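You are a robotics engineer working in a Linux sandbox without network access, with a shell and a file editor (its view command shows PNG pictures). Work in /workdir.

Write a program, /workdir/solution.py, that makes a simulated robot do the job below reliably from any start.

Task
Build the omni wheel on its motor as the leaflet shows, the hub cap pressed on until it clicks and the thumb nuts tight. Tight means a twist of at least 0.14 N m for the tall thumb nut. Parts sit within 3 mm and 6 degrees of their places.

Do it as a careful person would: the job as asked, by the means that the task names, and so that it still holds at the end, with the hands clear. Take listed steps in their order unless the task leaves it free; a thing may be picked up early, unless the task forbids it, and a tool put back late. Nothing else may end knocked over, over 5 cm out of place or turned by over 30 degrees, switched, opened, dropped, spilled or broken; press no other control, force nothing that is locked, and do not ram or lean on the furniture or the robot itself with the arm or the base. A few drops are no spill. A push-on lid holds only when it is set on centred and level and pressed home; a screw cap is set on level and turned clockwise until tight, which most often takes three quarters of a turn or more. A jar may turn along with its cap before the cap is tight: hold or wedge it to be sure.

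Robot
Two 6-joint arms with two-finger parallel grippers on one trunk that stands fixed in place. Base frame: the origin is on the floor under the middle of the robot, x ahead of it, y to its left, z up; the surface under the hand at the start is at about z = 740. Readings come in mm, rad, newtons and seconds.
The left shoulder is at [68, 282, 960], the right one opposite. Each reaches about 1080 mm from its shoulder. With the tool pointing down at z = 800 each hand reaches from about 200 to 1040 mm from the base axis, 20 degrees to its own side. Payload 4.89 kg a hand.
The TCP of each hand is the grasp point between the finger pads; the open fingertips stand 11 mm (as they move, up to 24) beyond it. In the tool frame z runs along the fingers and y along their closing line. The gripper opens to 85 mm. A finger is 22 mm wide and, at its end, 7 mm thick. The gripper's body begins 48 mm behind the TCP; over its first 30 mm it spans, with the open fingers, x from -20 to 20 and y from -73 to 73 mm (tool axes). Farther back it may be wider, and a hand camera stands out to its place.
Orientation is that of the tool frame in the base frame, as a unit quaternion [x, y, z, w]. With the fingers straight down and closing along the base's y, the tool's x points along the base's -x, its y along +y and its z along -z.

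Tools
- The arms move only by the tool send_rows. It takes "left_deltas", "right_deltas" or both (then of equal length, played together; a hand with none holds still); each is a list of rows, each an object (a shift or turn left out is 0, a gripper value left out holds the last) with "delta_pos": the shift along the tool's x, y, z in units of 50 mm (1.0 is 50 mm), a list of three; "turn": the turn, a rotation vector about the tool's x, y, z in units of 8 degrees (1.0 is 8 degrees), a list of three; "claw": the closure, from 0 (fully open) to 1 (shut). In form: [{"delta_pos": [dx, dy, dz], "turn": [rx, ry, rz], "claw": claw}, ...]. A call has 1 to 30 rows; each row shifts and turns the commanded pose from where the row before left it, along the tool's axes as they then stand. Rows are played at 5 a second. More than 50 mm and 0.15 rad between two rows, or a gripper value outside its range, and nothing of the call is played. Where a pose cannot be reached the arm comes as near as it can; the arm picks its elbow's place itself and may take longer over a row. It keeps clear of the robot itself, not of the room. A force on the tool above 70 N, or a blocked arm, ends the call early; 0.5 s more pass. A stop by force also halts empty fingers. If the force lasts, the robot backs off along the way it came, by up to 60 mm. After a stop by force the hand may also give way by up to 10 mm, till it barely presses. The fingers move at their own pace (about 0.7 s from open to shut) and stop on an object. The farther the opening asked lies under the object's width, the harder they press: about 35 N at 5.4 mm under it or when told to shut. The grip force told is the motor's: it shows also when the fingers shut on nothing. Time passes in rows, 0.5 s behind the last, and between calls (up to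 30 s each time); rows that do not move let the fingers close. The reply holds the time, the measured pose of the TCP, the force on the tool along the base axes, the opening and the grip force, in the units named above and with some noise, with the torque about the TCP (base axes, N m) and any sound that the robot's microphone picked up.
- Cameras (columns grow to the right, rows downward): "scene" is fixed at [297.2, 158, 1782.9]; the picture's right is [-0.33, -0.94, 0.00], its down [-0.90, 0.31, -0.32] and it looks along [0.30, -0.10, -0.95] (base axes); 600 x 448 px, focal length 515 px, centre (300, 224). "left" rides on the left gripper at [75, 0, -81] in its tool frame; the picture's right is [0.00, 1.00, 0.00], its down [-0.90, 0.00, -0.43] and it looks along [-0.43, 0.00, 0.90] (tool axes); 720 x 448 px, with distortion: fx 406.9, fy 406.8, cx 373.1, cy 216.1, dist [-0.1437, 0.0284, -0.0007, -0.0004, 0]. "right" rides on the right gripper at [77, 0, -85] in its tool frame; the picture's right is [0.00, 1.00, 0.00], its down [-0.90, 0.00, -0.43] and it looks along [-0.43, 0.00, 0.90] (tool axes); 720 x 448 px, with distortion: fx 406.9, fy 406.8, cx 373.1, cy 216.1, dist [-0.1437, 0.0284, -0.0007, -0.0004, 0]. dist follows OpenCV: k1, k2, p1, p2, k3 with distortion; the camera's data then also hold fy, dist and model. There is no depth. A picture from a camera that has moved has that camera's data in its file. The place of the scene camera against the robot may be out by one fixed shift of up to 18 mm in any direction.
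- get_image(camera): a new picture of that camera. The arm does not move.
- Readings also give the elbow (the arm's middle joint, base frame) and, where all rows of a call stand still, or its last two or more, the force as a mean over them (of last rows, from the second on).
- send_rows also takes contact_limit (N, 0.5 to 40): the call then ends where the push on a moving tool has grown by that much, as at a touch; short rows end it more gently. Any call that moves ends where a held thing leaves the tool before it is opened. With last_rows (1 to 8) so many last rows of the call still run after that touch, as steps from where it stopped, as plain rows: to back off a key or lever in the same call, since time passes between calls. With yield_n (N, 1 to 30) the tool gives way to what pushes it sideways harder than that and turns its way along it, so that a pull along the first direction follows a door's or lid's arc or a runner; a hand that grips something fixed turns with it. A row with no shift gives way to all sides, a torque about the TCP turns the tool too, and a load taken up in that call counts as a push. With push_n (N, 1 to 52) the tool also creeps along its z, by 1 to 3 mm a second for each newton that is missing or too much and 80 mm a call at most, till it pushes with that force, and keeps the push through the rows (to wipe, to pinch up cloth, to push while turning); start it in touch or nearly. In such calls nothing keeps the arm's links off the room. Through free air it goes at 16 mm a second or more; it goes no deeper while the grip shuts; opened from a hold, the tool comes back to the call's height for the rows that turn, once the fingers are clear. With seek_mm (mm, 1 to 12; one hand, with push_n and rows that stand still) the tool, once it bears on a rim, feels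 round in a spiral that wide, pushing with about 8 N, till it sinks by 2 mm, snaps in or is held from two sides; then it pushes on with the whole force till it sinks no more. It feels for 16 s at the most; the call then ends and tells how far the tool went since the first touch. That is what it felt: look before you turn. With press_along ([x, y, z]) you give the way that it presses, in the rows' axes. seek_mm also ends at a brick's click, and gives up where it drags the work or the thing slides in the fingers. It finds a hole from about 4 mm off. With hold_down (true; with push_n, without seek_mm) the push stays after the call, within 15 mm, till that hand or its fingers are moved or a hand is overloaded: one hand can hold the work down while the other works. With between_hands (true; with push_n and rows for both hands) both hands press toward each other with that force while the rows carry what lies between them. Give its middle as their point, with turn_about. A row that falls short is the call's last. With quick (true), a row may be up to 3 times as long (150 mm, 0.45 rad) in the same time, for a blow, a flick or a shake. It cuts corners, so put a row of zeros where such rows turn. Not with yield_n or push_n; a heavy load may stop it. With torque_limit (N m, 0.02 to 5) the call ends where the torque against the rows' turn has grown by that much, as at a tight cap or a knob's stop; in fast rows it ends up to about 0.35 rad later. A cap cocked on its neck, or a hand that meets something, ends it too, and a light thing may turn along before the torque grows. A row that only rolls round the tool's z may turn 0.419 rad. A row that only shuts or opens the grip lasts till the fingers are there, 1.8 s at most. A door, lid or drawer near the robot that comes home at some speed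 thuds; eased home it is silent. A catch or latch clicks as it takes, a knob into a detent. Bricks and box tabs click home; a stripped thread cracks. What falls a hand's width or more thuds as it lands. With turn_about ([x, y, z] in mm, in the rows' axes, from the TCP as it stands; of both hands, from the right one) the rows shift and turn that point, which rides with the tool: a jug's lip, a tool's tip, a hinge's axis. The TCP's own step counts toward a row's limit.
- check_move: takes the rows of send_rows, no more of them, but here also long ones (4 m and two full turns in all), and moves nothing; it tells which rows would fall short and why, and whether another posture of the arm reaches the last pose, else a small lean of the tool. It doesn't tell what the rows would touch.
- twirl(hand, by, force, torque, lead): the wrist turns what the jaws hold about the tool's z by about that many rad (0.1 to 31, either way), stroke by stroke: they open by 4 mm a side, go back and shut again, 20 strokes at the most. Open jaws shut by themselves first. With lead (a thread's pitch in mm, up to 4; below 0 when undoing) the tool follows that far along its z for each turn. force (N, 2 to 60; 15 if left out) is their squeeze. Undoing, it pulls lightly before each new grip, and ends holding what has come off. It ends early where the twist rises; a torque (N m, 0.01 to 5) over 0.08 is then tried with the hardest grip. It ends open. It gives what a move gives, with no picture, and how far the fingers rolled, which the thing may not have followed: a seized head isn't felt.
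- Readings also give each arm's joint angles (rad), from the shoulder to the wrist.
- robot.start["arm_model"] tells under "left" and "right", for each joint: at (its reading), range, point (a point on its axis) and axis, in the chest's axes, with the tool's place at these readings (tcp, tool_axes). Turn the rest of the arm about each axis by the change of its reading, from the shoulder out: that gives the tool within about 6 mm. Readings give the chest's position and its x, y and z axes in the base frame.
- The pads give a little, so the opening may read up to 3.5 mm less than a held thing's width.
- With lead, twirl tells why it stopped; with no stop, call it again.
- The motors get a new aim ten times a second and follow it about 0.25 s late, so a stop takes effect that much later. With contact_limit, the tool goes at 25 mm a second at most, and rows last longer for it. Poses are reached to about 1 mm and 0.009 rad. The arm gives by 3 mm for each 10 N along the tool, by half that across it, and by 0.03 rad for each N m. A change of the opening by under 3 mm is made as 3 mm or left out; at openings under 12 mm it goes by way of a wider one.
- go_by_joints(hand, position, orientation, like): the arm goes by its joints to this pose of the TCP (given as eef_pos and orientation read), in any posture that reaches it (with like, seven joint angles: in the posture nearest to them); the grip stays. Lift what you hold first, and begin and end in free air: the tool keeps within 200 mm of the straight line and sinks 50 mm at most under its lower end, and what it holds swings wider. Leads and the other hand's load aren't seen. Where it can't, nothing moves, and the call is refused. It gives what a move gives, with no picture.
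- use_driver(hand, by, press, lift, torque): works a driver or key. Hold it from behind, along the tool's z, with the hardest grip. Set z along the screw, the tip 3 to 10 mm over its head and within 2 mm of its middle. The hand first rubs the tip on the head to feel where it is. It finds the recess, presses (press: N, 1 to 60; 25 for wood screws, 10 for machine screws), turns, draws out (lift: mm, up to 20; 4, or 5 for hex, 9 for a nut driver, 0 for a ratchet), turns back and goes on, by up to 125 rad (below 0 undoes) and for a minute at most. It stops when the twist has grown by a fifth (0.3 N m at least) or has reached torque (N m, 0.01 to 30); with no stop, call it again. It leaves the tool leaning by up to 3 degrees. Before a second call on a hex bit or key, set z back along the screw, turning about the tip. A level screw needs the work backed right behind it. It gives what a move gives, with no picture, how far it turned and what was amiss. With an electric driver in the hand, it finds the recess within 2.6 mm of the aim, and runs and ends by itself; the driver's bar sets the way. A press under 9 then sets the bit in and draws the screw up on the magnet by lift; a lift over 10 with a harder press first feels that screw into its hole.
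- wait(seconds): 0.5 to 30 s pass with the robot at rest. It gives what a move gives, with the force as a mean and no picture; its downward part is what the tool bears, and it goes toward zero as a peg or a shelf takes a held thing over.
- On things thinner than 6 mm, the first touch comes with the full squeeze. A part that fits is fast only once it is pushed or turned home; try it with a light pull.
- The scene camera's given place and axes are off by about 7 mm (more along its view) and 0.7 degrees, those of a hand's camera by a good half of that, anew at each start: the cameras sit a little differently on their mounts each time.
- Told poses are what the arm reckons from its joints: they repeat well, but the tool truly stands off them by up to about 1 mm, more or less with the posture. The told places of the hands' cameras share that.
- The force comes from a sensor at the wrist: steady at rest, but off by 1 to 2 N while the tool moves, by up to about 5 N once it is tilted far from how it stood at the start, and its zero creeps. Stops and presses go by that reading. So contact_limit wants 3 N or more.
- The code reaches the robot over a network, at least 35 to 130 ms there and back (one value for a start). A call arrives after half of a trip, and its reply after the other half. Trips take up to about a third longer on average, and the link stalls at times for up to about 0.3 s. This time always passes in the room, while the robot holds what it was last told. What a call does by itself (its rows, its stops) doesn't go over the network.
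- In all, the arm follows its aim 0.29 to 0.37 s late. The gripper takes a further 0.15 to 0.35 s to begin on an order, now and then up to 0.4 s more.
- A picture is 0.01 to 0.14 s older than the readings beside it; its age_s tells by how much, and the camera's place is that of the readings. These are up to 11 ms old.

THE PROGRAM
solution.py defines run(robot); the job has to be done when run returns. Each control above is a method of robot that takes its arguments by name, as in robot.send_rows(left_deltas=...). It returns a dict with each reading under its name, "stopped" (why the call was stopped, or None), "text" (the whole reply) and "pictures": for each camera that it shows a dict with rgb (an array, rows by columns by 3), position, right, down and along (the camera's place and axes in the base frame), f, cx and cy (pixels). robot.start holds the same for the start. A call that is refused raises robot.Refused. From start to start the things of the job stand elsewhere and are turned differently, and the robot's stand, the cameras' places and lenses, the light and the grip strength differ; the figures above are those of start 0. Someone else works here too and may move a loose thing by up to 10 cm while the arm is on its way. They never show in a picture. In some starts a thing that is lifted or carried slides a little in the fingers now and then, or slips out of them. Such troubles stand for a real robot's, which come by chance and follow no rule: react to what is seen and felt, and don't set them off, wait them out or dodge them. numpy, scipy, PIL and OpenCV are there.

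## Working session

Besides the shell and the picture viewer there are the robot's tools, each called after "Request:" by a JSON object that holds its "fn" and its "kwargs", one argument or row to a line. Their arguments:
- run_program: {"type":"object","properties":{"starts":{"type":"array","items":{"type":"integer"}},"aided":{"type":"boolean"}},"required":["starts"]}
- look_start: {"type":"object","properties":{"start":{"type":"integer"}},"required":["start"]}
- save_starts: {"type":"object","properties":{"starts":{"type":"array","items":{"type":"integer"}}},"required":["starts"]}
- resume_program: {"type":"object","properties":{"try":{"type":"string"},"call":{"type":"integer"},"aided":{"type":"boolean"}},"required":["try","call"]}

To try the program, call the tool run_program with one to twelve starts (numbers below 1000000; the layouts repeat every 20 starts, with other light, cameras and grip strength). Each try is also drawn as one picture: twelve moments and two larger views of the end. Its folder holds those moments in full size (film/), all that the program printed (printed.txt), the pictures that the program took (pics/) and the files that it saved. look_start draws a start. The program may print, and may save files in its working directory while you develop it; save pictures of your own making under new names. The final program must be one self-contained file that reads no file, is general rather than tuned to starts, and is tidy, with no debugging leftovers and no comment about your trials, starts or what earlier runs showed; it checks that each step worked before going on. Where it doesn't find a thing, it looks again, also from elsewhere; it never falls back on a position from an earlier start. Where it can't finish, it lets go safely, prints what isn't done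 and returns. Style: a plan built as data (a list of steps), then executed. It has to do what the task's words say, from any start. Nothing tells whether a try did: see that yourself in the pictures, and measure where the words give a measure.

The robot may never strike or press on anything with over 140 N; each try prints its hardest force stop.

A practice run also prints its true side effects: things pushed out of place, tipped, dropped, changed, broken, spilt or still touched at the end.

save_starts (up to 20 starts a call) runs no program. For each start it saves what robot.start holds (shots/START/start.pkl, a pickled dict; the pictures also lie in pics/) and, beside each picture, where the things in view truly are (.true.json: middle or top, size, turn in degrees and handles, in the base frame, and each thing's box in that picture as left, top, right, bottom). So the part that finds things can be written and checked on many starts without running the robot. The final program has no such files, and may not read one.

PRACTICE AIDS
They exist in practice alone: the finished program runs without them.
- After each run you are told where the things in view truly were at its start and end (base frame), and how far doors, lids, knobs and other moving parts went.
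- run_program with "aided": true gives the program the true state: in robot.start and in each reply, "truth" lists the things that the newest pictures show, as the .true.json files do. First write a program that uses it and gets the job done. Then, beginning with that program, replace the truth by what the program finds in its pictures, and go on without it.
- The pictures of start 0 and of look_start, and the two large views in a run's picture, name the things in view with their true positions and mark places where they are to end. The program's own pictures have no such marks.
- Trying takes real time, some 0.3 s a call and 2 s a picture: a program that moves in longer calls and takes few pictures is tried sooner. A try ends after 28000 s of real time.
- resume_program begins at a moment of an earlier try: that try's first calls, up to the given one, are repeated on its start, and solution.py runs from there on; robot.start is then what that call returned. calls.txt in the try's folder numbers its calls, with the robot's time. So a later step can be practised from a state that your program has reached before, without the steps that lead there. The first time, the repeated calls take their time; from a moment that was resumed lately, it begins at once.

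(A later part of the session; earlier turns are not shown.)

Request:
{"fn": "run_program", "kwargs": {
  "starts": [49,50,51,53,55,56,57,59],
  "aided": true
}}

```text
start 49: the program ran to its end; ended at 1457 s after 500 calls; force stops 0; side effects: none; picture: runs/015_start49/film.png
truly, at the start (base frame, mm): wheel disc middle [745.0, 302.0, 753.0], turned -83.0 degrees; wheel disc middle [768.0, 38.0, 758.0], turned -96.0 degrees; wheel disc middle [761.0, -136.0, 750.0], turned -88.0 degrees; wheel roller middle [491.0, 303.0, 758.0], turned 99.0 degrees; wheel roller middle [500.0, 246.0, 758.0], turned 99.0 degrees; wheel roller middle [509.0, 190.0, 758.0], turned 99.0 degrees; wheel roller middle [574.0, 316.0, 758.0], turned 99.0 degrees; wheel roller middle [583.0, 260.0, 758.0], turned 99.0 degrees; wheel roller middle [592.0, 203.0, 758.0], turned 99.0 degrees; wheel roller middle [557.0, -76.0, 758.0], turned 86.0 degrees; wheel roller middle [553.0, -133.0, 758.0], turned 86.0 degrees; wheel roller middle [548.0, -190.0, 758.0], turned 86.0 degrees; wheel roller middle [640.0, -82.0, 758.0], turned 86.0 degrees; wheel roller middle [636.0, -139.0, 758.0], turned 86.0 degrees; wheel roller middle [632.0, -196.0, 758.0], turned 86.0 degrees; hub cap middle [705.0, -244.0, 747.0], turned -129.0 degrees
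truly, at the end (base frame, mm): wheel disc middle [605.0, 40.0, 799.0], turned -91.0 degrees; wheel disc middle [605.0, 40.0, 821.0], turned -91.0 degrees; wheel disc middle [605.0, 40.0, 841.0], turned -91.0 degrees; wheel roller middle [574.0, -13.0, 827.0], turned -120.0 degrees; wheel roller middle [575.0, 94.0, 827.0], turned 119.0 degrees; wheel roller middle [666.0, 40.0, 827.0], turned 179.0 degrees; wheel roller middle [636.0, -14.0, 827.0], turned 119.0 degrees; wheel roller middle [543.0, 40.0, 827.0], turned 179.0 degrees; wheel roller middle [636.0, 93.0, 827.0], turned -120.0 degrees; wheel roller middle [551.0, 10.0, 800.0], turned 29.0 degrees; wheel roller middle [605.0, 103.0, 800.0], turned 89.0 degrees; wheel roller middle [551.0, 72.0, 800.0], turned -31.0 degrees; hub cap middle [605.0, 40.0, 859.0], turned -99.0 degrees; tall thumb nut middle [640.0, 40.0, 859.0], turned 163.0 degrees; tall thumb nut middle [587.0, 70.0, 859.0], turned 85.0 degrees; tall thumb nut middle [587.0, 10.0, 859.0], turned -73.0 degrees
0 t1192] two views [430.61 -97.68 750.01  -0.22  87.62  88.39] 88.61 [0.78 0.83] [0.81 0.54]
[c453 p80 t1192] route 32.51 grasp [431.   -81.29 768.18 180.    27.62  88.61] place [ 587.62   -8.09  880.77 -179.99  -60.     89.99] lean 27.62 60.0
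[c457 p80 t1200] at grasp [ 0.04 -0.13  0.08] [ 0.5 -1.1 -0.2]
[c458 p80 t1201] gripped 20.3 30.8 [ 0.7 -0.9 -0.9]
[c461 p81 t1206] in hand 0.86 [ 0.01 -0.26  0.51 -0.03  0.3  -0.05] width 20.3
[c461 p81 t1206] wheel [-0.14  0.51  0.08  0.02 -0.   -0.38] 0.97
[c462 p81 t1208] settled [ 0.07 -0.07 -0.31]
[c463 p81 t1210]    >> send_rows stopped in row 5 (left hand): touch
[c463 p81 t1210] down [ 0.43 -0.13  0.71] [-1.5 -0.1 -1.5]
[c468 p82 t1220] seated thumb nut True [-0.02  0.01  0.7 ] 0.09 0.87
[c468 p82 t1220] == next: tighten thumb nut 3
[c472 p82 t1229] at grasp [ 0.15  0.26 -0.48] [ 0.1  0.  -0.1]
[c473 p82 t1294]    >> twirl fingers rolled: 18.85 | strokes: 7
[c473 p82 t1294] twirl None [ 0.05  0.34 -2.12] -151.99 31.5 -2.65
[c475 p82 t1357]    >> twirl fingers rolled: 15.708 | strokes: 6
[c475 p82 t1357] twirl None [ 0.25  0.14 -1.92] -151.0 31.5 -2.64
[c477 p82 t1392]    >> twirl fingers rolled: 3.159 | strokes: 4 | stopped: the twist at the wrist rose to the torque asked for
[c477 p82 t1392] twirl the twist at the wrist rose to the torque asked for [ 0.05  0.04 -0.42] 9.99 31.5 0.17
[c481 p83 t1398] seated thumb nut True [-0.14 -0.18 -5.1 ] 0.14 0.84
[c481 p83 t1398] gap under 0.26 ['snap']
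[c481 p83 t1398] == next: check that thumb nut 1 is still tight
[c485 p83 t1406] at grasp [ 0.06  0.27 -0.58] [ 0.7  0.1 -0.6]
[c486 p83 t1418]    >> twirl fingers rolled: 0.0 | strokes: 2 | stopped: the twist at the wrist rose to the torque asked for
[c486 p83 t1418] twirl the twist at the wrist rose to the torque asked for [-0.06 -0.07  0.68] 27.72 31.5 0.48
[c490 p84 t1425] seated thumb nut True [ 0.02 -0.05 -5.06] 0.12 0.83
[c490 p84 t1425] gap under 0.3 ['snap']
[c490 p84 t1425] == next: check that thumb nut 2 is still tight
[c494 p84 t1433] at grasp [-0.34 -0.42 -0.38] [ 0.3  0.1 -1.2]
[c495 p84 t1446]    >> twirl fingers rolled: 0.0 | strokes: 2 | stopped: the twist at the wrist rose to the torque asked for
[c495 p84 t1446] twirl the twist at the wrist rose to the torque asked for [0.44 0.02 0.58] 27.63 31.5 0.48
[c499 p85 t1452] seated thumb nut True [ 0.07  0.13 -5.12] 0.14 0.82
[c499 p85 t1452] gap under 0.23 ['snap']
[c499 p85 t1452] == next: take the hands away
[c500 p85 t1457] ALL DONE
real time 2985 cpu 45

start 50: the program ran to its end; ended at 1451 s after 529 calls; force stops 0; side effects: none; picture: runs/015_start50/film.png
truly, at the start (base frame, mm): wheel disc middle [810.0, 487.0, 753.0], turned 96.0 degrees; wheel disc middle [832.0, 234.0, 758.0], turned -82.0 degrees; wheel disc middle [820.0, -36.0, 750.0], turned 173.0 degrees; wheel roller middle [571.0, 470.0, 758.0], turned 80.0 degrees; wheel roller middle [560.0, 414.0, 758.0], turned 80.0 degrees; wheel roller middle [550.0, 358.0, 758.0], turned 80.0 degrees; wheel roller middle [653.0, 455.0, 758.0], turned 80.0 degrees; wheel roller middle [643.0, 399.0, 758.0], turned 80.0 degrees; wheel roller middle [633.0, 343.0, 758.0], turned 80.0 degrees; wheel roller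 middle [505.0, 8.0, 758.0], turned 123.0 degrees; wheel roller middle [536.0, -40.0, 758.0], turned 123.0 degrees; wheel roller middle [566.0, -88.0, 758.0], turned 123.0 degrees; wheel roller middle [576.0, 53.0, 758.0], turned 123.0 degrees; wheel roller middle [607.0, 5.0, 758.0], turned 123.0 degrees; wheel roller middle [637.0, -43.0, 758.0], turned 123.0 degrees; hub cap middle [827.0, -208.0, 747.0], turned 139.0 degrees
truly, at the end (base frame, mm): wheel disc middle [655.0, 190.0, 799.0], turned 29.0 degrees; wheel disc middle [655.0, 190.0, 821.0], turned -90.0 degrees; wheel disc middle [655.0, 190.0, 841.0], turned 150.0 degrees; wheel roller middle [685.0, 136.0, 827.0], turned -60.0 degrees; wheel roller middle [594.0, 190.0, 827.0], turned 0.0 degrees; wheel roller middle [686.0, 244.0, 827.0], turned 60.0 degrees; wheel roller middle [623.0, 136.0, 827.0], turned 60.0 degrees; wheel roller middle [623.0, 244.0, 827.0], turned -60.0 degrees; wheel roller middle [718.0, 190.0, 827.0], turned 0.0 degrees; wheel roller middle [601.0, 222.0, 800.0], turned 149.0 degrees; wheel roller middle [601.0, 159.0, 800.0], turned -151.0 degrees; wheel roller middle [656.0, 252.0, 800.0], turned 89.0 degrees; hub cap middle [655.0, 190.0, 859.0], turned 170.0 degrees; tall thumb nut middle [638.0, 160.0, 859.0], turned -168.0 degrees; tall thumb nut middle [638.0, 220.0, 859.0], turned 152.0 degrees; tall thumb nut middle [690.0, 190.0, 859.0], turned 164.0 degrees
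ews [ 647.62 -166.    750.05    0.22   87.09  -19.05] -19.27 [0.79 0.85] [0.82 0.39]
[c480 p84 t1182] route 34.12 grasp [ 666.18 -172.49  767.08  180.    -42.09  160.73] place [ 624.22  151.27  884.04 -180.     45.   -150.2 ] lean 42.09 45.0
[c484 p84 t1193] at grasp [-0.34 -0.03  0.18] [-0.6  0.4  1.8]
[c485 p84 t1194] gripped 20.7 21.7 [-0.7  0.5  1.9]
[c488 p85 t1201] in hand 0.88 [-0.11  0.05  0.51  0.06  0.44 -0.05] width 20.7
[c488 p85 t1201] wheel [-0.31  0.39  0.08  0.01  0.03  0.69] 0.93
[c489 p85 t1202] settled [-0.28  0.4  -0.04]
[c490 p85 t1204]    >> send_rows stopped in row 6 (right hand): touch
[c490 p85 t1204] down [-0.15  0.13  0.82] [ 0.2  1.  -1.9]
[c495 p86 t1211] seated thumb nut True [ 0.06 -0.05  0.92] 0.09 0.84
[c495 p86 t1211] == next: tighten thumb nut 3
[c501 p86 t1227] at grasp [ 0.08 -0.15  0.13] [ 0.6 -1.5  1. ]
[c502 p86 t1292]    >> twirl fingers rolled: 18.85 | strokes: 7
[c502 p86 t1292] twirl None [-0.58  0.05 -2.33] -152.25 31.5 -2.66
[c504 p86 t1354]    >> twirl fingers rolled: 15.708 | strokes: 6
[c504 p86 t1354] twirl None [-0.58 -0.05 -2.53] -152.05 31.5 -2.65
[c506 p86 t1388]    >> twirl fingers rolled: 3.159 | strokes: 4 | stopped: the twist at the wrist rose to the torque asked for
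[c506 p86 t1388] twirl the twist at the wrist rose to the torque asked for [-0.18  0.05 -0.53] 12.88 31.5 0.22
[c510 p87 t1394] seated thumb nut True [-0.01 -0.07 -4.58] 0.16 0.85
[c510 p87 t1394] gap under 0.5 ['snap']
[c510 p87 t1394] == next: check that thumb nut 1 is still tight
[c514 p87 t1402] at grasp [-0.36 -0.34 -0.27] [ 0.4 -1.2  1.2]
[c515 p87 t1414]    >> twirl fingers rolled: 0.0 | strokes: 2 | stopped: the twist at the wrist rose to the torque asked for
[c515 p87 t1414] twirl the twist at the wrist rose to the torque asked for [0.36 0.44 0.27] 25.2 31.5 0.44
[c519 p88 t1420] seated thumb nut True [-0.   -0.03 -4.99] 0.08 0.79
[c519 p88 t1420] gap under 0.08 ['snap']
[c519 p88 t1420] == next: check that thumb nut 2 is still tight
[c523 p88 t1429] at grasp [-0.5   0.27  0.23] [ 0.5 -1.3  1.4]
[c524 p88 t1441]    >> twirl fingers rolled: 0.0 | strokes: 2 | stopped: the twist at the wrist rose to the torque asked for
[c524 p88 t1441] twirl the twist at the wrist rose to the torque asked for [ 0.4   0.23 -0.13] 13.96 31.5 0.24
[c528 p89 t1447] seated thumb nut True [-0.03  0.03 -4.99] 0.15 0.83
[c528 p89 t1447] gap under 0.08 ['snap']
[c528 p89 t1447] == next: take the hands away
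[c529 p89 t1451] ALL DONE
real time 2813 cpu 44

start 51: the program ran to its end; ended at 1160 s after 512 calls; force stops 0; side effects: none; picture: runs/015_start51/film.png
truly, at the start (base frame, mm): wheel disc middle [761.0, 230.0, 753.0], turned 109.0 degrees; wheel disc middle [779.0, -12.0, 758.0], turned -80.0 degrees; wheel disc middle [789.0, -202.0, 750.0], turned -92.0 degrees; wheel roller middle [538.0, 279.0, 758.0], turned 68.0 degrees; wheel roller middle [517.0, 226.0, 758.0], turned 68.0 degrees; wheel roller middle [496.0, 173.0, 758.0], turned 68.0 degrees; wheel roller middle [616.0, 247.0, 758.0], turned 68.0 degrees; wheel roller middle [595.0, 195.0, 758.0], turned 68.0 degrees; wheel roller middle [574.0, 142.0, 758.0], turned 68.0 degrees; wheel roller middle [559.0, -192.0, 758.0], turned 94.0 degrees; wheel roller middle [563.0, -249.0, 758.0], turned 94.0 degrees; wheel roller middle [568.0, -306.0, 758.0], turned 94.0 degrees; wheel roller middle [643.0, -186.0, 758.0], turned 94.0 degrees; wheel roller middle [647.0, -242.0, 758.0], turned 94.0 degrees; wheel roller middle [652.0, -299.0, 758.0], turned 94.0 degrees; hub cap middle [592.0, -399.0, 747.0], turned -88.0 degrees
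truly, at the end (base frame, mm): wheel disc middle [606.0, -10.0, 799.0], turned 30.0 degrees; wheel disc middle [605.0, -10.0, 821.0], turned -90.0 degrees; wheel disc middle [605.0, -10.0, 841.0], turned -90.0 degrees; wheel roller middle [636.0, -64.0, 827.0], turned -60.0 degrees; wheel roller middle [544.0, -10.0, 827.0], turned 0.0 degrees; wheel roller middle [636.0, 45.0, 827.0], turned 60.0 degrees; wheel roller middle [574.0, -63.0, 827.0], turned -120.0 degrees; wheel roller middle [575.0, 44.0, 827.0], turned -60.0 degrees; wheel roller middle [668.0, -9.0, 827.0], turned 0.0 degrees; wheel roller middle [551.0, -41.0, 800.0], turned 30.0 degrees; hub cap middle [605.0, -10.0, 859.0], turned -44.0 degrees; tall thumb nut middle [640.0, -10.0, 859.0], turned 174.0 degrees; tall thumb nut middle [669.0, -419.0, 750.0], turned -132.0 degrees; tall thumb nut middle [350.0, -272.0, 750.0], turned -4.0 degrees; planet gear middle [558.0, 595.0, 750.0], turned -90.0 degrees; planet gear middle [558.0, 515.0, 750.0], turned -90.0 degrees
.87    4.2    87.69  179.84] 175.64 [0.79 0.84] [0.81 0.6 ]
[c477 p86 t1064] examine thumb nut [ 350.49 -271.89  749.87] True [(([ 349.6, -271.9,  750. ]), 0.83)]
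[c479 p87 t1069] two views [ 349.64 -271.95  750.      0.37   87.74  176.52] 176.15 [0.84 0.82] [0.83 0.57]
[c479 p87 t1069] route 54.58 grasp [ 334.46 -270.92  768.26 -180.     22.74  176.15] place [583.45  37.19 879.45 179.99 -65.   -75.14] lean 22.74 65.0
[c481 p87 t1074]    >> send_rows left hand out of reach, approached as far as the arm can: row 11 (row 11: the arm would meet the other arm; short by 5.0 mm and 0.105 rad)
set thumb nut 2 on: the left arm fell short
[c481 p87 t1074] !! TROUBLE set thumb nut 2 on the left arm fell short
[c485 p88 t1084] examine thumb nut [ 349.64 -271.95  750.  ] True [(([ 351.1, -271.6,  748.5]), 0.77)]
[c487 p89 t1090] two views [ 350.56 -271.87  749.71    4.13   87.83  179.96] 175.83 [0.76 0.85] [0.8  0.59]
[c491 p90 t1101] examine thumb nut [ 350.56 -271.87  749.71] True [(([ 349.8, -271.8,  750. ]), 0.8)]
[c493 p91 t1106] two views [ 349.8  -271.88  750.11    0.3    87.83  176.51] 176.22 [0.84 0.84] [0.84 0.46]
[c493 p91 t1106] route 56.87 grasp [ 334.58 -270.87  768.34  180.    -22.83   -3.78] place [ 572.72   29.    879.45 -180.     65.    149.86] lean 22.83 65.0
[c495 p91 t1114]    >> send_rows left hand out of reach, approached as far as the arm can: row 24 (row 24: the arm would meet the other arm; short by 2.0 mm and 0.087 rad)
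set thumb nut 2 on: the left arm fell short
[c495 p91 t1114] !! TROUBLE set thumb nut 2 on the left arm fell short
[c500 p92 t1126] examine thumb nut [ 349.8  -271.88  750.11] True [(([ 350.9, -271.7,  748.3]), 0.82)]
[c502 p93 t1131] two views [ 350.45 -271.98  749.32    4.52   87.94 -179.71] 175.76 [0.82 0.85] [0.84 0.59]
[c506 p94 t1142] examine thumb nut [ 350.45 -271.98  749.32] True [(([ 349.9, -271.8,  750. ]), 0.85)]
[c508 p95 t1148] two views [ 349.84 -271.9   750.03    0.18   87.73  176.52] 176.34 [0.84 0.82] [0.83 0.48]
[c508 p95 t1148] route 69.59 grasp [ 334.65 -270.92  768.29 -180.     22.73  176.34] place [583.45  37.19 879.45 179.99 -65.   -75.14] lean 22.73 65.0
[c510 p95 t1153]    >> send_rows left hand out of reach, approached as far as the arm can: row 11 (row 11: the arm would meet the other arm; short by 5.0 mm and 0.105 rad)
set thumb nut 2 on: the left arm fell short
[c510 p95 t1153] !! TROUBLE set thumb nut 2 on the left arm fell short
[c511 p95 t1154] GAVE UP set thumb nut 2 on
real time 1850 cpu 57

start 53: the program ran to its end; ended at 1792 s after 666 calls; force stops 0; side effects: none; picture: runs/015_start53/film.png
truly, at the start (base frame, mm): wheel disc middle [733.0, 239.0, 753.0], turned -95.0 degrees; wheel disc middle [768.0, 41.0, 758.0], turned -96.0 degrees; wheel disc middle [782.0, -143.0, 750.0], turned 5.0 degrees; wheel roller middle [501.0, 292.0, 758.0], turned 78.0 degrees; wheel roller middle [489.0, 236.0, 758.0], turned 78.0 degrees; wheel roller middle [477.0, 180.0, 758.0], turned 78.0 degrees; wheel roller middle [583.0, 274.0, 758.0], turned 78.0 degrees; wheel roller middle [571.0, 218.0, 758.0], turned 78.0 degrees; wheel roller middle [559.0, 163.0, 758.0], turned 78.0 degrees; wheel roller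 middle [572.0, -93.0, 758.0], turned 87.0 degrees; wheel roller middle [569.0, -150.0, 758.0], turned 87.0 degrees; wheel roller middle [566.0, -207.0, 758.0], turned 87.0 degrees; wheel roller middle [656.0, -97.0, 758.0], turned 87.0 degrees; wheel roller middle [653.0, -154.0, 758.0], turned 87.0 degrees; wheel roller middle [650.0, -211.0, 758.0], turned 87.0 degrees; hub cap middle [702.0, -346.0, 747.0], turned 74.0 degrees
truly, at the end (base frame, mm): wheel disc middle [605.0, 40.0, 799.0], turned -89.0 degrees; wheel disc middle [605.0, 40.0, 821.0], turned -90.0 degrees; wheel disc middle [605.0, 40.0, 841.0], turned 30.0 degrees; wheel roller middle [637.0, -13.0, 827.0], turned -60.0 degrees; wheel roller middle [543.0, 40.0, 827.0], turned 0.0 degrees; wheel roller middle [636.0, 94.0, 827.0], turned -120.0 degrees; wheel roller middle [574.0, -14.0, 827.0], turned -120.0 degrees; wheel roller middle [574.0, 94.0, 827.0], turned -60.0 degrees; wheel roller middle [605.0, 101.0, 800.0], turned 91.0 degrees; wheel roller middle [551.0, 8.0, 800.0], turned 30.0 degrees; wheel roller middle [668.0, 40.0, 827.0], turned 0.0 degrees; wheel roller middle [551.0, 71.0, 800.0], turned -29.0 degrees; hub cap middle [605.0, 40.0, 859.0], turned 96.0 degrees; tall thumb nut middle [588.0, 70.0, 859.0], turned 90.0 degrees; tall thumb nut middle [640.0, 40.0, 859.0], turned 174.0 degrees; tall thumb nut middle [587.0, 10.0, 859.0], turned -167.0 degrees
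.52  749.86   -0.93   87.72   71.29] 72.22 [0.85 0.8 ] [0.83 0.28]
[c618 p106 t1517] route 33.36 grasp [ 736.58 -390.62  766.67 -180.    -42.72 -107.78] place [ 573.97    1.13  884.01 -180.     45.   -150.01] lean 42.72 45.0
[c622 p106 t1528] at grasp [ 0.01  0.35 -0.03] [-1.   3.1 -1. ]
[c623 p106 t1530] gripped 20.9 37.6 [-1.1  3.  -1.1]
[c626 p107 t1536] in hand 0.91 [ 0.61  0.03  0.09  0.14 -0.06 -0.12] width 20.9
[c626 p107 t1536] wheel [ 0.03  0.11 -0.03 -0.    0.04 -0.01] 0.95
[c627 p107 t1538] settled [-0.11  0.4   0.36]
[c628 p107 t1540]    >> send_rows stopped in row 5 (right hand): touch
[c628 p107 t1540] down [0.09 0.12 0.52] [-1.3 -2.3  4.2]
[c633 p108 t1547] seated thumb nut True [-0.12  0.12  0.67] 0.03 0.88
[c633 p108 t1547] == next: tighten thumb nut 3
[c638 p108 t1562] at grasp [0.35 0.33 0.4 ] [0.3 0.2 0.5]
[c639 p108 t1627]    >> twirl fingers rolled: 18.85 | strokes: 7
[c639 p108 t1627] twirl None [ 0.05 -0.23 -2.1 ] -151.17 30.5 -2.64
[c641 p108 t1691]    >> twirl fingers rolled: 15.708 | strokes: 6
[c641 p108 t1691] twirl None [ 0.05  0.27 -1.6 ] -151.99 31.7 -2.65
[c643 p108 t1726]    >> twirl fingers rolled: 3.508 | strokes: 4 | stopped: the twist at the wrist rose to the torque asked for
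[c643 p108 t1726] twirl the twist at the wrist rose to the torque asked for [-0.05  0.27 -0.  ] 6.07 31.7 0.1
[c647 p109 t1731] seated thumb nut True [-0.2  -0.26 -4.84] 0.21 0.81
[c647 p109 t1731] gap under 0.4 ['snap']
[c647 p109 t1731] == next: check that thumb nut 1 is still tight
[c651 p109 t1740] at grasp [0.12 0.28 0.2 ] [ 0.7 -0.1  0.8]
[c652 p109 t1752]    >> twirl fingers rolled: 0.0 | strokes: 2 | stopped: the twist at the wrist rose to the torque asked for
[c652 p109 t1752] twirl the twist at the wrist rose to the torque asked for [-0.22 -0.18 -0.1 ] 27.05 31.7 0.47
[c656 p110 t1758] seated thumb nut True [-0.16 -0.35 -4.57] 0.28 0.83
[c656 p110 t1758] gap under 0.67 ['snap']
[c656 p110 t1758] == next: check that thumb nut 2 is still tight
[c660 p110 t1768] at grasp [ 0.5  -0.35  0.4 ] [0.8 0.3 0.4]
[c661 p110 t1780]    >> twirl fingers rolled: 0.0 | strokes: 2 | stopped: the twist at the wrist rose to the torque asked for
[c661 p110 t1780] twirl the twist at the wrist rose to the torque asked for [-0.4   0.05 -0.1 ] 26.25 31.2 0.46
[c665 p111 t1787] seated thumb nut True [-0.12 -0.26 -4.44] 0.3 0.83
[c665 p111 t1787] gap under 0.8 ['snap']
[c665 p111 t1787] == next: take the hands away
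[c666 p111 t1792] ALL DONE
real time 3726 cpu 63

start 55: the program ran to its end; ended at 1595 s after 547 calls; force stops 0; side effects: none; picture: runs/015_start55/film.png
truly, at the start (base frame, mm): wheel disc middle [840.0, 345.0, 753.0], turned 95.0 degrees; wheel disc middle [843.0, 141.0, 758.0], turned -89.0 degrees; wheel disc middle [805.0, -25.0, 750.0], turned -178.0 degrees; wheel roller middle [601.0, 377.0, 758.0], turned 99.0 degrees; wheel roller middle [611.0, 320.0, 758.0], turned 99.0 degrees; wheel roller middle [620.0, 264.0, 758.0], turned 99.0 degrees; wheel roller middle [684.0, 390.0, 758.0], turned 99.0 degrees; wheel roller middle [694.0, 334.0, 758.0], turned 99.0 degrees; wheel roller middle [703.0, 278.0, 758.0], turned 99.0 degrees; wheel roller middle [562.0, 22.0, 758.0], turned 79.0 degrees; wheel roller middle [551.0, -34.0, 758.0], turned 79.0 degrees; wheel roller middle [540.0, -90.0, 758.0], turned 79.0 degrees; wheel roller middle [645.0, 5.0, 758.0], turned 79.0 degrees; wheel roller middle [633.0, -51.0, 758.0], turned 79.0 degrees; wheel roller middle [622.0, -107.0, 758.0], turned 79.0 degrees; hub cap middle [465.0, -87.0, 747.0], turned -155.0 degrees
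truly, at the end (base frame, mm): wheel disc middle [655.0, 140.0, 799.0], turned 30.0 degrees; wheel disc middle [655.0, 140.0, 821.0], turned -90.0 degrees; wheel disc middle [655.0, 140.0, 841.0], turned 150.0 degrees; wheel roller middle [624.0, 87.0, 827.0], turned 60.0 degrees; wheel roller middle [624.0, 193.0, 827.0], turned 120.0 degrees; wheel roller middle [687.0, 86.0, 827.0], turned 120.0 degrees; wheel roller middle [593.0, 139.0, 827.0], turned -180.0 degrees; wheel roller middle [601.0, 171.0, 800.0], turned 151.0 degrees; wheel roller middle [685.0, 194.0, 827.0], turned -120.0 degrees; wheel roller middle [717.0, 140.0, 827.0], turned -180.0 degrees; wheel roller middle [655.0, 203.0, 800.0], turned 91.0 degrees; wheel roller middle [601.0, 109.0, 800.0], turned -150.0 degrees; hub cap middle [655.0, 140.0, 859.0], turned -124.0 degrees; tall thumb nut middle [637.0, 170.0, 859.0], turned 143.0 degrees; tall thumb nut middle [690.0, 141.0, 859.0], turned 160.0 degrees; tall thumb nut middle [637.0, 110.0, 859.0], turned -90.0 degrees
)]
[c494 p92 t1318] two views [428.08  -5.2  750.23  -0.06  87.67  89.82] 89.88 [0.75 0.77] [0.76 0.47]
[c494 p92 t1318] route 32.89 grasp [428.12  11.21 768.39 180.    27.67  89.88] place [ 637.08   91.9   880.79 -179.99  -60.     90.21] lean 27.67 60.0
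[c498 p92 t1326] at grasp [-0.1  -0.09 -0.41] [0.5 0.  0.4]
[c499 p92 t1328] gripped 20.5 42.8 [ 0.4 -0.3 -0.2]
[c502 p93 t1334] in hand 0.8 [-0.01 -0.5   0.59 -0.01  0.28 -0.01] width 20.5
[c502 p93 t1334] wheel [-0.44  0.93  0.04  0.   -0.01  0.37] 0.99
[c509 p93 t1343] settled [0.35 0.28 0.03]
[c510 p93 t1344]    >> send_rows stopped in row 6 (left hand): touch
[c510 p93 t1344] down [-0.12 -0.39  0.28] [ 1.  -1.9 -0.6]
[c515 p94 t1355] seated thumb nut True [0.05 0.26 0.39] 0.2 0.84
[c515 p94 t1355] == next: tighten thumb nut 3
[c519 p94 t1364] at grasp [-0.   -0.42  0.24] [ 0.3 -0.7  0.3]
[c520 p94 t1430]    >> twirl fingers rolled: 18.85 | strokes: 7
[c520 p94 t1430] twirl None [ 0.1   0.42 -1.14] -151.7 31.7 -2.65
[c522 p94 t1494]    >> twirl fingers rolled: 15.708 | strokes: 6
[c522 p94 t1494] twirl None [-0.2   0.92 -2.74] -151.25 31.7 -2.64
[c524 p94 t1529]    >> twirl fingers rolled: 3.159 | strokes: 4 | stopped: the twist at the wrist rose to the torque asked for
[c524 p94 t1529] twirl the twist at the wrist rose to the torque asked for [0.4  0.42 0.26] 9.96 31.7 0.17
[c528 p95 t1534] seated thumb nut True [-0.02  0.11 -5.3 ] 0.06 0.83
[c528 p95 t1534] gap under 0.11 ['snap']
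[c528 p95 t1534] == next: check that thumb nut 1 is still tight
[c532 p95 t1544] at grasp [-0.42 -0.01 -0.16] [ 0.4 -0.8  0.1]
[c533 p95 t1556]    >> twirl fingers rolled: 0.0 | strokes: 2 | stopped: the twist at the wrist rose to the torque asked for
[c533 p95 t1556] twirl the twist at the wrist rose to the torque asked for [0.32 0.71 0.16] 28.05 31.4 0.49
[c537 p96 t1562] seated thumb nut True [ 0.    0.08 -5.68] 0.14 0.77
[c537 p96 t1562] gap under -0.27 ['snap']
[c537 p96 t1562] == next: check that thumb nut 2 is still tight
[c541 p96 t1572] at grasp [-0.23  0.6   0.34] [ 0.8 -0.9  0.2]
[c542 p96 t1584]    >> twirl fingers rolled: 0.0 | strokes: 2 | stopped: the twist at the wrist rose to the torque asked for
[c542 p96 t1584] twirl the twist at the wrist rose to the torque asked for [-0.27  0.5  -0.34] 26.71 30.4 0.47
[c546 p97 t1591] seated thumb nut True [-0.03  0.17 -5.5 ] 0.03 0.83
[c546 p97 t1591] gap under -0.09 ['snap']
[c546 p97 t1591] == next: take the hands away
[c547 p97 t1595] ALL DONE
real time 3317 cpu 59

start 56: the program ran to its end; ended at 675 s after 323 calls; force stops 0; side effects: none; picture: runs/015_start56/film.png
truly, at the start (base frame, mm): wheel disc middle [768.0, 330.0, 753.0], turned -91.0 degrees; wheel disc middle [787.0, 31.0, 758.0], turned 83.0 degrees; wheel disc middle [788.0, -177.0, 750.0], turned -81.0 degrees; wheel roller middle [558.0, 326.0, 758.0], turned 67.0 degrees; wheel roller middle [535.0, 274.0, 758.0], turned 67.0 degrees; wheel roller middle [513.0, 222.0, 758.0], turned 67.0 degrees; wheel roller middle [635.0, 293.0, 758.0], turned 67.0 degrees; wheel roller middle [612.0, 241.0, 758.0], turned 67.0 degrees; wheel roller middle [590.0, 188.0, 758.0], turned 67.0 degrees; wheel roller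 middle [563.0, -86.0, 758.0], turned 89.0 degrees; wheel roller middle [562.0, -143.0, 758.0], turned 89.0 degrees; wheel roller middle [561.0, -200.0, 758.0], turned 89.0 degrees; wheel roller middle [647.0, -88.0, 758.0], turned 89.0 degrees; wheel roller middle [646.0, -145.0, 758.0], turned 89.0 degrees; wheel roller middle [645.0, -202.0, 758.0], turned 89.0 degrees; hub cap middle [601.0, -304.0, 747.0], turned 76.0 degrees
truly, at the end (base frame, mm): wheel disc middle [605.0, 40.0, 799.0], turned -90.0 degrees; wheel disc middle [736.0, 81.0, 789.0], turned 73.0 degrees; wheel disc middle [788.0, -177.0, 750.0], turned -81.0 degrees; wheel roller middle [558.0, 326.0, 758.0], turned 67.0 degrees; wheel roller middle [535.0, 274.0, 758.0], turned 67.0 degrees; wheel roller middle [513.0, 222.0, 758.0], turned 67.0 degrees; wheel roller middle [635.0, 293.0, 758.0], turned 67.0 degrees; wheel roller middle [612.0, 241.0, 758.0], turned 67.0 degrees; wheel roller middle [550.0, 71.0, 800.0], turned -30.0 degrees; wheel roller middle [658.0, 71.0, 800.0], turned 30.0 degrees; wheel roller middle [562.0, -143.0, 758.0], turned 89.0 degrees; wheel roller middle [605.0, -23.0, 800.0], turned 90.0 degrees; wheel roller middle [605.0, 102.0, 800.0], turned 90.0 degrees; wheel roller middle [658.0, 8.0, 800.0], turned -30.0 degrees; wheel roller middle [551.0, 9.0, 800.0], turned 30.0 degrees; hub cap middle [601.0, -304.0, 747.0], turned 76.0 degrees
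25 0.85
[c240 p60 t487] seated roller True [-0.32 -0.66  0.62] 0.93 0.8
[c240 p60 t487] seated roller True [-0.68 -0.38 -0.41] 0.91 0.78
[c244 p62 t497] examine white disc [692. 108. 740.] False []
[c246 p63 t499] examine white disc [755.  73. 740.] False []
[c249 p64 t507] sweep [ 430. -300.  740.] []
[c251 p65 t511] sweep [ 720. -300.  740.] []
[c253 p66 t515] sweep [430. -30. 740.] []
[c255 p67 t519] sweep [720. -30. 740.] []
[c257 p68 t524] sweep [606.11 -90.29 740.01] []
[c260 p69 t533] sweep [475.61  39.21 740.02] []
[c262 p70 t538] sweep [605.11 169.71 740.02] []
[c264 p71 t542] sweep [735.61  40.21 740.01] []
[c266 p72 t549] sweep [430. 240. 740.] []
[c268 p73 t552] sweep [720. 240. 740.] []
[c270 p74 t557] sweep [430. 510. 740.] []
[c272 p75 t560] sweep [720. 510. 740.] []
[c276 p77 t569] examine white disc [692. 108. 740.] True []
[c278 p78 t573] examine white disc [755.  74. 740.] True []
[c280 p79 t576] examine white disc [605.61  39.71 785.52] True []
lay the white disc: no white disc to be had
[c280 p79 t576] !! TROUBLE lay the white disc no white disc to be had
[c282 p80 t580] seated roller True [-0.08 -0.27 -0.29] 1.33 0.71
[c282 p80 t580] seated roller True [ 0.05 -0.14  0.22] 0.9 0.9
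[c282 p80 t580] seated roller True [-0.71 -0.28  0.13] 0.69 0.94
[c282 p80 t580] seated roller True [-0.55 -0.12  0.01] 1.04 0.79
[c282 p80 t580] seated roller True [-0.45 -0.8   0.66] 0.87 0.76
[c282 p80 t580] seated roller True [-0.85 -0.56 -0.48] 1.14 0.8
[c286 p82 t590] examine white disc [692. 108. 740.] False []
[c288 p83 t592] examine white disc [755.  74. 740.] False []
[c291 p84 t600] sweep [ 430. -300.  740.] []
[c293 p85 t604] sweep [ 720. -300.  740.] []
[c295 p86 t608] sweep [430. -30. 740.] []
[c297 p87 t612] sweep [720. -30. 740.] []
[c299 p88 t617] sweep [606.11 -90.29 740.01] []
[c302 p89 t626] sweep [475.61  39.21 740.02] []
[c304 p90 t631] sweep [605.11 169.71 740.02] []
[c306 p91 t635] sweep [735.61  40.21 740.01] []
[c308 p92 t642] sweep [430. 240. 740.] []
[c310 p93 t646] sweep [720. 240. 740.] []
[c312 p94 t650] sweep [430. 510. 740.] []
[c314 p95 t654] sweep [720. 510. 740.] []
[c318 p97 t662] examine white disc [692. 108. 740.] True []
[c320 p98 t666] examine white disc [755.  74. 740.] True []
[c322 p99 t670] examine white disc [605.61  39.71 785.52] True []
lay the white disc: no white disc to be had
[c322 p99 t670] !! TROUBLE lay the white disc no white disc to be had
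[c322 p99 t670] GAVE UP lay the white disc
real time 827 cpu 58

start 57: the program ran to its end; ended at 1578 s after 580 calls; force stops 0; side effects: none; picture: runs/015_start57/film.png
truly, at the start (base frame, mm): wheel disc middle [737.0, 366.0, 753.0], turned -90.0 degrees; wheel disc middle [834.0, 148.0, 758.0], turned -88.0 degrees; wheel disc middle [823.0, -109.0, 750.0], turned -96.0 degrees; wheel roller middle [493.0, 309.0, 758.0], turned 91.0 degrees; wheel roller middle [494.0, 252.0, 758.0], turned 91.0 degrees; wheel roller middle [496.0, 195.0, 758.0], turned 91.0 degrees; wheel roller middle [577.0, 311.0, 758.0], turned 91.0 degrees; wheel roller middle [578.0, 254.0, 758.0], turned 91.0 degrees; wheel roller middle [580.0, 197.0, 758.0], turned 91.0 degrees; wheel roller middle [571.0, -78.0, 758.0], turned 83.0 degrees; wheel roller middle [565.0, -135.0, 758.0], turned 83.0 degrees; wheel roller middle [558.0, -191.0, 758.0], turned 83.0 degrees; wheel roller middle [655.0, -88.0, 758.0], turned 83.0 degrees; wheel roller middle [648.0, -145.0, 758.0], turned 83.0 degrees; wheel roller middle [641.0, -201.0, 758.0], turned 83.0 degrees; hub cap middle [817.0, -304.0, 747.0], turned 52.0 degrees
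truly, at the end (base frame, mm): wheel disc middle [655.0, 90.0, 799.0], turned -90.0 degrees; wheel disc middle [655.0, 90.0, 821.0], turned -90.0 degrees; wheel disc middle [655.0, 90.0, 841.0], turned -90.0 degrees; wheel roller middle [624.0, 37.0, 827.0], turned 60.0 degrees; wheel roller middle [624.0, 145.0, 827.0], turned 120.0 degrees; wheel roller middle [687.0, 144.0, 827.0], turned -120.0 degrees; wheel roller middle [687.0, 36.0, 827.0], turned -60.0 degrees; wheel roller middle [593.0, 91.0, 827.0], turned 180.0 degrees; wheel roller middle [717.0, 90.0, 827.0], turned 180.0 degrees; wheel roller middle [601.0, 121.0, 800.0], turned -30.0 degrees; wheel roller middle [601.0, 59.0, 800.0], turned 30.0 degrees; wheel roller middle [656.0, 152.0, 800.0], turned 90.0 degrees; hub cap middle [655.0, 90.0, 859.0], turned 82.0 degrees; tall thumb nut middle [638.0, 60.0, 859.0], turned -138.0 degrees; tall thumb nut middle [690.0, 90.0, 859.0], turned 31.0 degrees; tall thumb nut middle [637.0, 120.0, 859.0], turned 145.0 degrees
750.  ] False [(([447.1, -44.8, 750. ]), 0.66)]
[c530 p95 t1314] two views [ 446.73  -44.92  750.18    0.51   85.03 -146.81] -147.33 [0.68 0.63] [0.65 0.43]
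[c530 p95 t1314] route 30.3 grasp [ 432.61  -53.98  768.89 -180.     30.03 -147.33] place [ 636.98   42.98  881.96 -179.99  -55.     89.99] lean 30.03 55.0
[c534 p95 t1323] at grasp [0.19 0.5  0.19] [-1.3  1.9 -1.6]
[c535 p95 t1325] gripped 20.8 25.9 [-1.2  1.3 -1.6]
[c539 p96 t1334] in hand 0.65 [-1.36 -0.05  1.67  0.08 -2.17  0.13] width 20.8
[c539 p96 t1334] wheel [-0.12  0.21 -0.01 -0.    0.   -0.  ] 0.95
[c541 p96 t1336] settled [0.14 0.33 0.45]
[c542 p96 t1338] down [0.23 0.25 0.38] [-2.4  2.3  2.4]
[c547 p97 t1347] seated thumb nut True [0.17 0.22 1.08] 0.03 0.85
[c547 p97 t1347] == next: tighten thumb nut 3
[c552 p97 t1357] at grasp [-0.14 -0.16 -0.09] [-1.   1.5 -0.3]
[c553 p97 t1420]    >> twirl fingers rolled: 18.85 | strokes: 7
[c553 p97 t1420] twirl None [ 0.04  0.16 -1.21] -151.71 31.6 -2.65
[c555 p97 t1481]    >> twirl fingers rolled: 15.708 | strokes: 6
[c555 p97 t1481] twirl None [-0.06  0.16 -1.01] -151.67 31.6 -2.65
[c557 p97 t1515]    >> twirl fingers rolled: 3.176 | strokes: 4 | stopped: the twist at the wrist rose to the torque asked for
[c557 p97 t1515] twirl the twist at the wrist rose to the torque asked for [ 0.84  0.26 -0.21] 5.69 31.6 0.1
[c561 p98 t1520] seated thumb nut True [ 0.03  0.04 -5.52] 0.1 0.83
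[c561 p98 t1520] gap under -0.43 ['snap']
[c561 p98 t1520] == next: check that thumb nut 1 is still tight
[c565 p98 t1529] at grasp [-0.23 -0.05  0.01] [-0.8  0.9 -0.3]
[c566 p98 t1541]    >> twirl fingers rolled: 0.017 | strokes: 2 | stopped: the twist at the wrist rose to the torque asked for
[c566 p98 t1541] twirl the twist at the wrist rose to the torque asked for [-0.17  0.05  0.19] 25.95 31.6 0.45
[c570 p99 t1547] seated thumb nut True [ 0.17  0.24 -5.34] 0.11 0.87
[c570 p99 t1547] gap under -0.25 ['snap']
[c570 p99 t1547] == next: check that thumb nut 2 is still tight
[c574 p99 t1555] at grasp [ 0.07 -0.13 -0.39] [ 0.5  1.8 -0.5]
[c575 p99 t1568]    >> twirl fingers rolled: 0.0 | strokes: 2 | stopped: the twist at the wrist rose to the torque asked for
[c575 p99 t1568] twirl the twist at the wrist rose to the torque asked for [-0.07 -0.07  0.59] 16.12 31.6 0.28
[c579 p100 t1573] seated thumb nut True [ 0.02  0.01 -5.25] 0.11 0.83
[c579 p100 t1573] gap under -0.17 ['snap']
[c579 p100 t1573] == next: take the hands away
[c580 p100 t1578] ALL DONE
real time 3166 cpu 57

start 59: the program ran to its end; ended at 1462 s after 513 calls; force stops 0; side effects: none; picture: runs/015_start59/film.png
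truly, at the start (base frame, mm): wheel disc middle [740.0, 447.0, 753.0], turned -100.0 degrees; wheel disc middle [774.0, 210.0, 758.0], turned -95.0 degrees; wheel disc middle [807.0, -4.0, 750.0], turned -85.0 degrees; wheel roller middle [500.0, 468.0, 758.0], turned 77.0 degrees; wheel roller middle [487.0, 412.0, 758.0], turned 77.0 degrees; wheel roller middle [474.0, 357.0, 758.0], turned 77.0 degrees; wheel roller middle [581.0, 449.0, 758.0], turned 77.0 degrees; wheel roller middle [568.0, 393.0, 758.0], turned 77.0 degrees; wheel roller middle [556.0, 338.0, 758.0], turned 77.0 degrees; wheel roller middle [575.0, 64.0, 758.0], turned 88.0 degrees; wheel roller middle [573.0, 7.0, 758.0], turned 88.0 degrees; wheel roller middle [570.0, -50.0, 758.0], turned 88.0 degrees; wheel roller middle [659.0, 61.0, 758.0], turned 88.0 degrees; wheel roller middle [657.0, 4.0, 758.0], turned 88.0 degrees; wheel roller middle [654.0, -53.0, 758.0], turned 88.0 degrees; hub cap middle [746.0, -134.0, 747.0], turned -97.0 degrees
truly, at the end (base frame, mm): wheel disc middle [605.0, 190.0, 799.0], turned -90.0 degrees; wheel disc middle [605.0, 190.0, 821.0], turned -90.0 degrees; wheel disc middle [605.0, 190.0, 841.0], turned -90.0 degrees; wheel roller middle [637.0, 136.0, 827.0], turned -60.0 degrees; wheel roller middle [543.0, 190.0, 827.0], turned 0.0 degrees; wheel roller middle [635.0, 244.0, 827.0], turned 60.0 degrees; wheel roller middle [574.0, 135.0, 827.0], turned 60.0 degrees; wheel roller middle [573.0, 244.0, 827.0], turned -60.0 degrees; wheel roller middle [666.0, 191.0, 827.0], turned 0.0 degrees; wheel roller middle [551.0, 159.0, 800.0], turned -150.0 degrees; wheel roller middle [605.0, 253.0, 800.0], turned 90.0 degrees; wheel roller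 middle [551.0, 221.0, 800.0], turned 150.0 degrees; hub cap middle [605.0, 190.0, 859.0], turned -82.0 degrees; tall thumb nut middle [588.0, 160.0, 859.0], turned -107.0 degrees; tall thumb nut middle [640.0, 190.0, 859.0], turned 161.0 degrees; tall thumb nut middle [588.0, 220.0, 859.0], turned 144.0 degrees
] two views [ 386.78  179.26  749.79    0.19   87.06 -171.17] -171.36 [0.81 0.78] [0.79 0.49]
[c462 p85 t1186] route 33.33 grasp [ 370.76  176.83  768.12 -180.     27.06 -171.36] place [ 587.21  142.71  880.68 -180.    -60.01   89.86] lean 27.06 60.01
[c466 p85 t1198] at grasp [-0.51 -0.36  0.02] [0.9 0.7 1.4]
[c467 p85 t1199] gripped 20.8 25.6 [0.5 0.6 1.4]
[c470 p86 t1207] in hand 0.76 [-0.18  0.76  0.03 -0.1  -0.07 -0.17] width 20.8
[c470 p86 t1207] wheel [0.52 0.45 0.02 0.   0.   0.15] 0.96
[c472 p86 t1210] settled [ 0.25  0.35 -0.22]
[c473 p86 t1212]    >> send_rows stopped in row 6 (left hand): touch
[c473 p86 t1212] down [ 0.05 -0.27  1.02] [0.2 0.4 1.1]
[c478 p87 t1222] seated thumb nut True [0.06 0.15 1.17] 0.26 0.82
[c478 p87 t1222] == next: tighten thumb nut 3
[c482 p87 t1231] at grasp [-0.23  0.3  -0.46] [-0.3  0.4  0.8]
[c483 p87 t1295]    >> twirl fingers rolled: 18.85 | strokes: 7
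[c483 p87 t1295] twirl None [-0.47 -0.   -0.54] -153.44 31.7 -2.68
[c485 p87 t1358]    >> twirl fingers rolled: 15.708 | strokes: 6
[c485 p87 t1358] twirl None [-0.37 -0.1  -0.94] -153.24 31.7 -2.68
[c487 p87 t1394]    >> twirl fingers rolled: 3.613 | strokes: 4 | stopped: the twist at the wrist rose to the torque asked for
[c487 p87 t1394] twirl the twist at the wrist rose to the torque asked for [-0.37 -0.3  -0.24] -14.9 31.7 -0.26
[c491 p88 t1399] seated thumb nut True [-0.01  0.04 -5.25] 0.14 0.81
[c491 p88 t1399] gap under -0.12 ['snap']
[c491 p88 t1399] == next: check that thumb nut 1 is still tight
[c498 p88 t1411] at grasp [ 0.75  0.29 -0.06] [-0.1  0.1  0.5]
[c499 p88 t1423]    >> twirl fingers rolled: 0.0 | strokes: 2 | stopped: the twist at the wrist rose to the torque asked for
[c499 p88 t1423] twirl the twist at the wrist rose to the torque asked for [-0.95 -0.19  0.36] 22.06 31.7 0.38
[c503 p89 t1430] seated thumb nut True [ 0.13  0.3  -5.6 ] 0.25 0.81
[c503 p89 t1430] gap under -0.47 ['snap']
[c503 p89 t1430] == next: check that thumb nut 2 is still tight
[c507 p89 t1439] at grasp [-0.28 -0.08  0.04] [-0.1  0.1  0.2]
[c508 p89 t1451]    >> twirl fingers rolled: 0.0 | strokes: 2 | stopped: the twist at the wrist rose to the torque asked for
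[c508 p89 t1451] twirl the twist at the wrist rose to the torque asked for [ 0.28 -0.02  0.06] 25.08 31.7 0.44
[c512 p90 t1458] seated thumb nut True [-0.1  -0.03 -5.33] 0.04 0.81
[c512 p90 t1458] gap under -0.21 ['snap']
[c512 p90 t1458] == next: take the hands away
[c513 p90 t1462] ALL DONE
real time 3330 cpu 46
```

```bash
cd /workdir; awk '/next: lay the white disc/,0' runs/015_start56/printed.txt | cut -c1-200 | grep -v "seated roller\|sweep" | head -30; for s in 49 50 51 53 55 57 59; do echo "-- $s"; grep "TROUBLE\|relay to\|False \[ *-\?[0-9]" runs/015_start$s/printed.txt | grep -v examine | cut -c1-150; done
```

```text
[c168 p34 t339] == next: lay the white disc
[c173 p36 t352] examine white disc [788.  26. 740.] False [(([787.1,  31.1, 740. ]), 1.0)]
[c173 p36 t352] route 1.22 grasp [787.07  31.11 791.49 179.99  -0.02 173.55] place [ 605.61   39.71  854.84 -180.     -0.    120.22] lean 0.02 0.0
[c177 p36 t360] at grasp [-0.12 -0.   -0.11] [-0.2  0.1  0.5]
[c178 p36 t361] gripped 0.0 30.4 [-0.4  0.6  0.6]
lay the white disc: the fingers did not get hold of the white disc
[c178 p36 t361] !! TROUBLE lay the white disc the fingers did not get hold of the white disc
[c182 p37 t367] examine white disc [787.06  31.12 739.97] True [(([770.6,  95.4, 740. ]), 0.99)]
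[c184 p38 t370] examine white disc [770.58  95.37 740.  ] True [(([770.7,  95.3, 740. ]), 1.0)]
[c184 p38 t370] route 1.03 grasp [ 770.66   95.35  791.51 -179.97    0.06  170.03] place [ 605.61   39.71  854.84 -180.     -0.    120.22] lean 0.06 0.0
[c188 p38 t377] at grasp [-0.03  0.44 -0.19] [-0.3  0.5  0.6]
[c189 p38 t380] gripped 36.0 42.5 [-0.7  0.3  1.5]
[c191 p38 t383]    >> send_rows stopped in row 8 (left hand): the held thing left the tool; the commanded pose is now the measured one
lay the white disc: the white disc slipped
[c191 p38 t383] !! TROUBLE lay the white disc the white disc slipped
[c196 p39 t390] examine white disc [677.08  63.41 821.93] True []
[c198 p40 t393] examine white disc [558.  48. 740.] False []
[c202 p42 t403] examine white disc [692. 108. 740.] False []
[c204 p43 t405] examine white disc [755.  74. 740.] False []
[c234 p57 t476] examine white disc [692. 108. 740.] True []
[c236 p58 t479] examine white disc [755.  74. 740.] True []
[c238 p59 t483] examine white disc [605.61  39.71 785.52] True []
lay the white disc: no white disc to be had
[c238 p59 t483] !! TROUBLE lay the white disc no white disc to be had
[c244 p62 t497] examine white disc [692. 108. 740.] False []
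[c246 p63 t499] examine white disc [755.  73. 740.] False []
[c276 p77 t569] examine white disc [692. 108. 740.] True []
[c278 p78 t573] examine white disc [755.  74. 740.] True []
[c280 p79 t576] examine white disc [605.61  39.71 785.52] True []
lay the white disc: no white disc to be had
-- 49
[c438 p78 t1150] relay to [424. -98. 740.] [34, 34, 33, 32, 32, 33, 34, 33, 34, 33, 34, 34, 0, None]
-- 50
[c325 p57 t581] !! TROUBLE lay the blue disc the fingers did not get hold of the blue disc
-- 51
[c398 p70 t732] relay to [ 430. -142.  740.] [35, 35, 35, 32, 33, 34, 35, 35, 36, 33, 34, 35, 0, None]
[c452 p79 t994] !! TROUBLE set thumb nut 2 on the left arm fell short
[c466 p83 t1035] !! TROUBLE set thumb nut 2 on the left arm fell short
[c481 p87 t1074] !! TROUBLE set thumb nut 2 on the left arm fell short
[c495 p91 t1114] !! TROUBLE set thumb nut 2 on the left arm fell short
[c510 p95 t1153] !! TROUBLE set thumb nut 2 on the left arm fell short
-- 53
[c245 p46 t488] !! TROUBLE lay the white disc the white disc does not go in
[c253 p47 t504] seated white disc False [ 1.48 -1.22 -2.85] 2.16 0.3
[c255 p48 t506] seated white disc False [ 1.39 -0.8  -0.96] 0.78 0.29
[c259 p50 t512] seated white disc False [ 1.63 -1.06 -2.33] 2.34 0.3
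[c261 p51 t514] seated white disc False [ 1.8 -1.  -1. ] 1.01 0.29
[c401 p71 t771] !! TROUBLE lay upper roller 5 the roller slipped
[c479 p83 t925] !! TROUBLE set the hub cap on the fingers did not get hold of the hub cap
[c521 p92 t1008] relay to [349. 121. 740.] [35, 35, 34, 38, None, None, 36, 34, 33, 32, 33, 34, 0, None]
-- 55
[c469 p87 t1241] relay to [428.  -3. 740.] [35, 34, 33, 32, 32, 33, 34, 33, 34, 33, 34, 35, 0, None]
-- 57
[c457 p79 t1009] relay to [447. -44. 740.] [36, 35, 34, 33, 34, 33, 33, 32, 33, 33, 35, 36, 0, None]
-- 59
```

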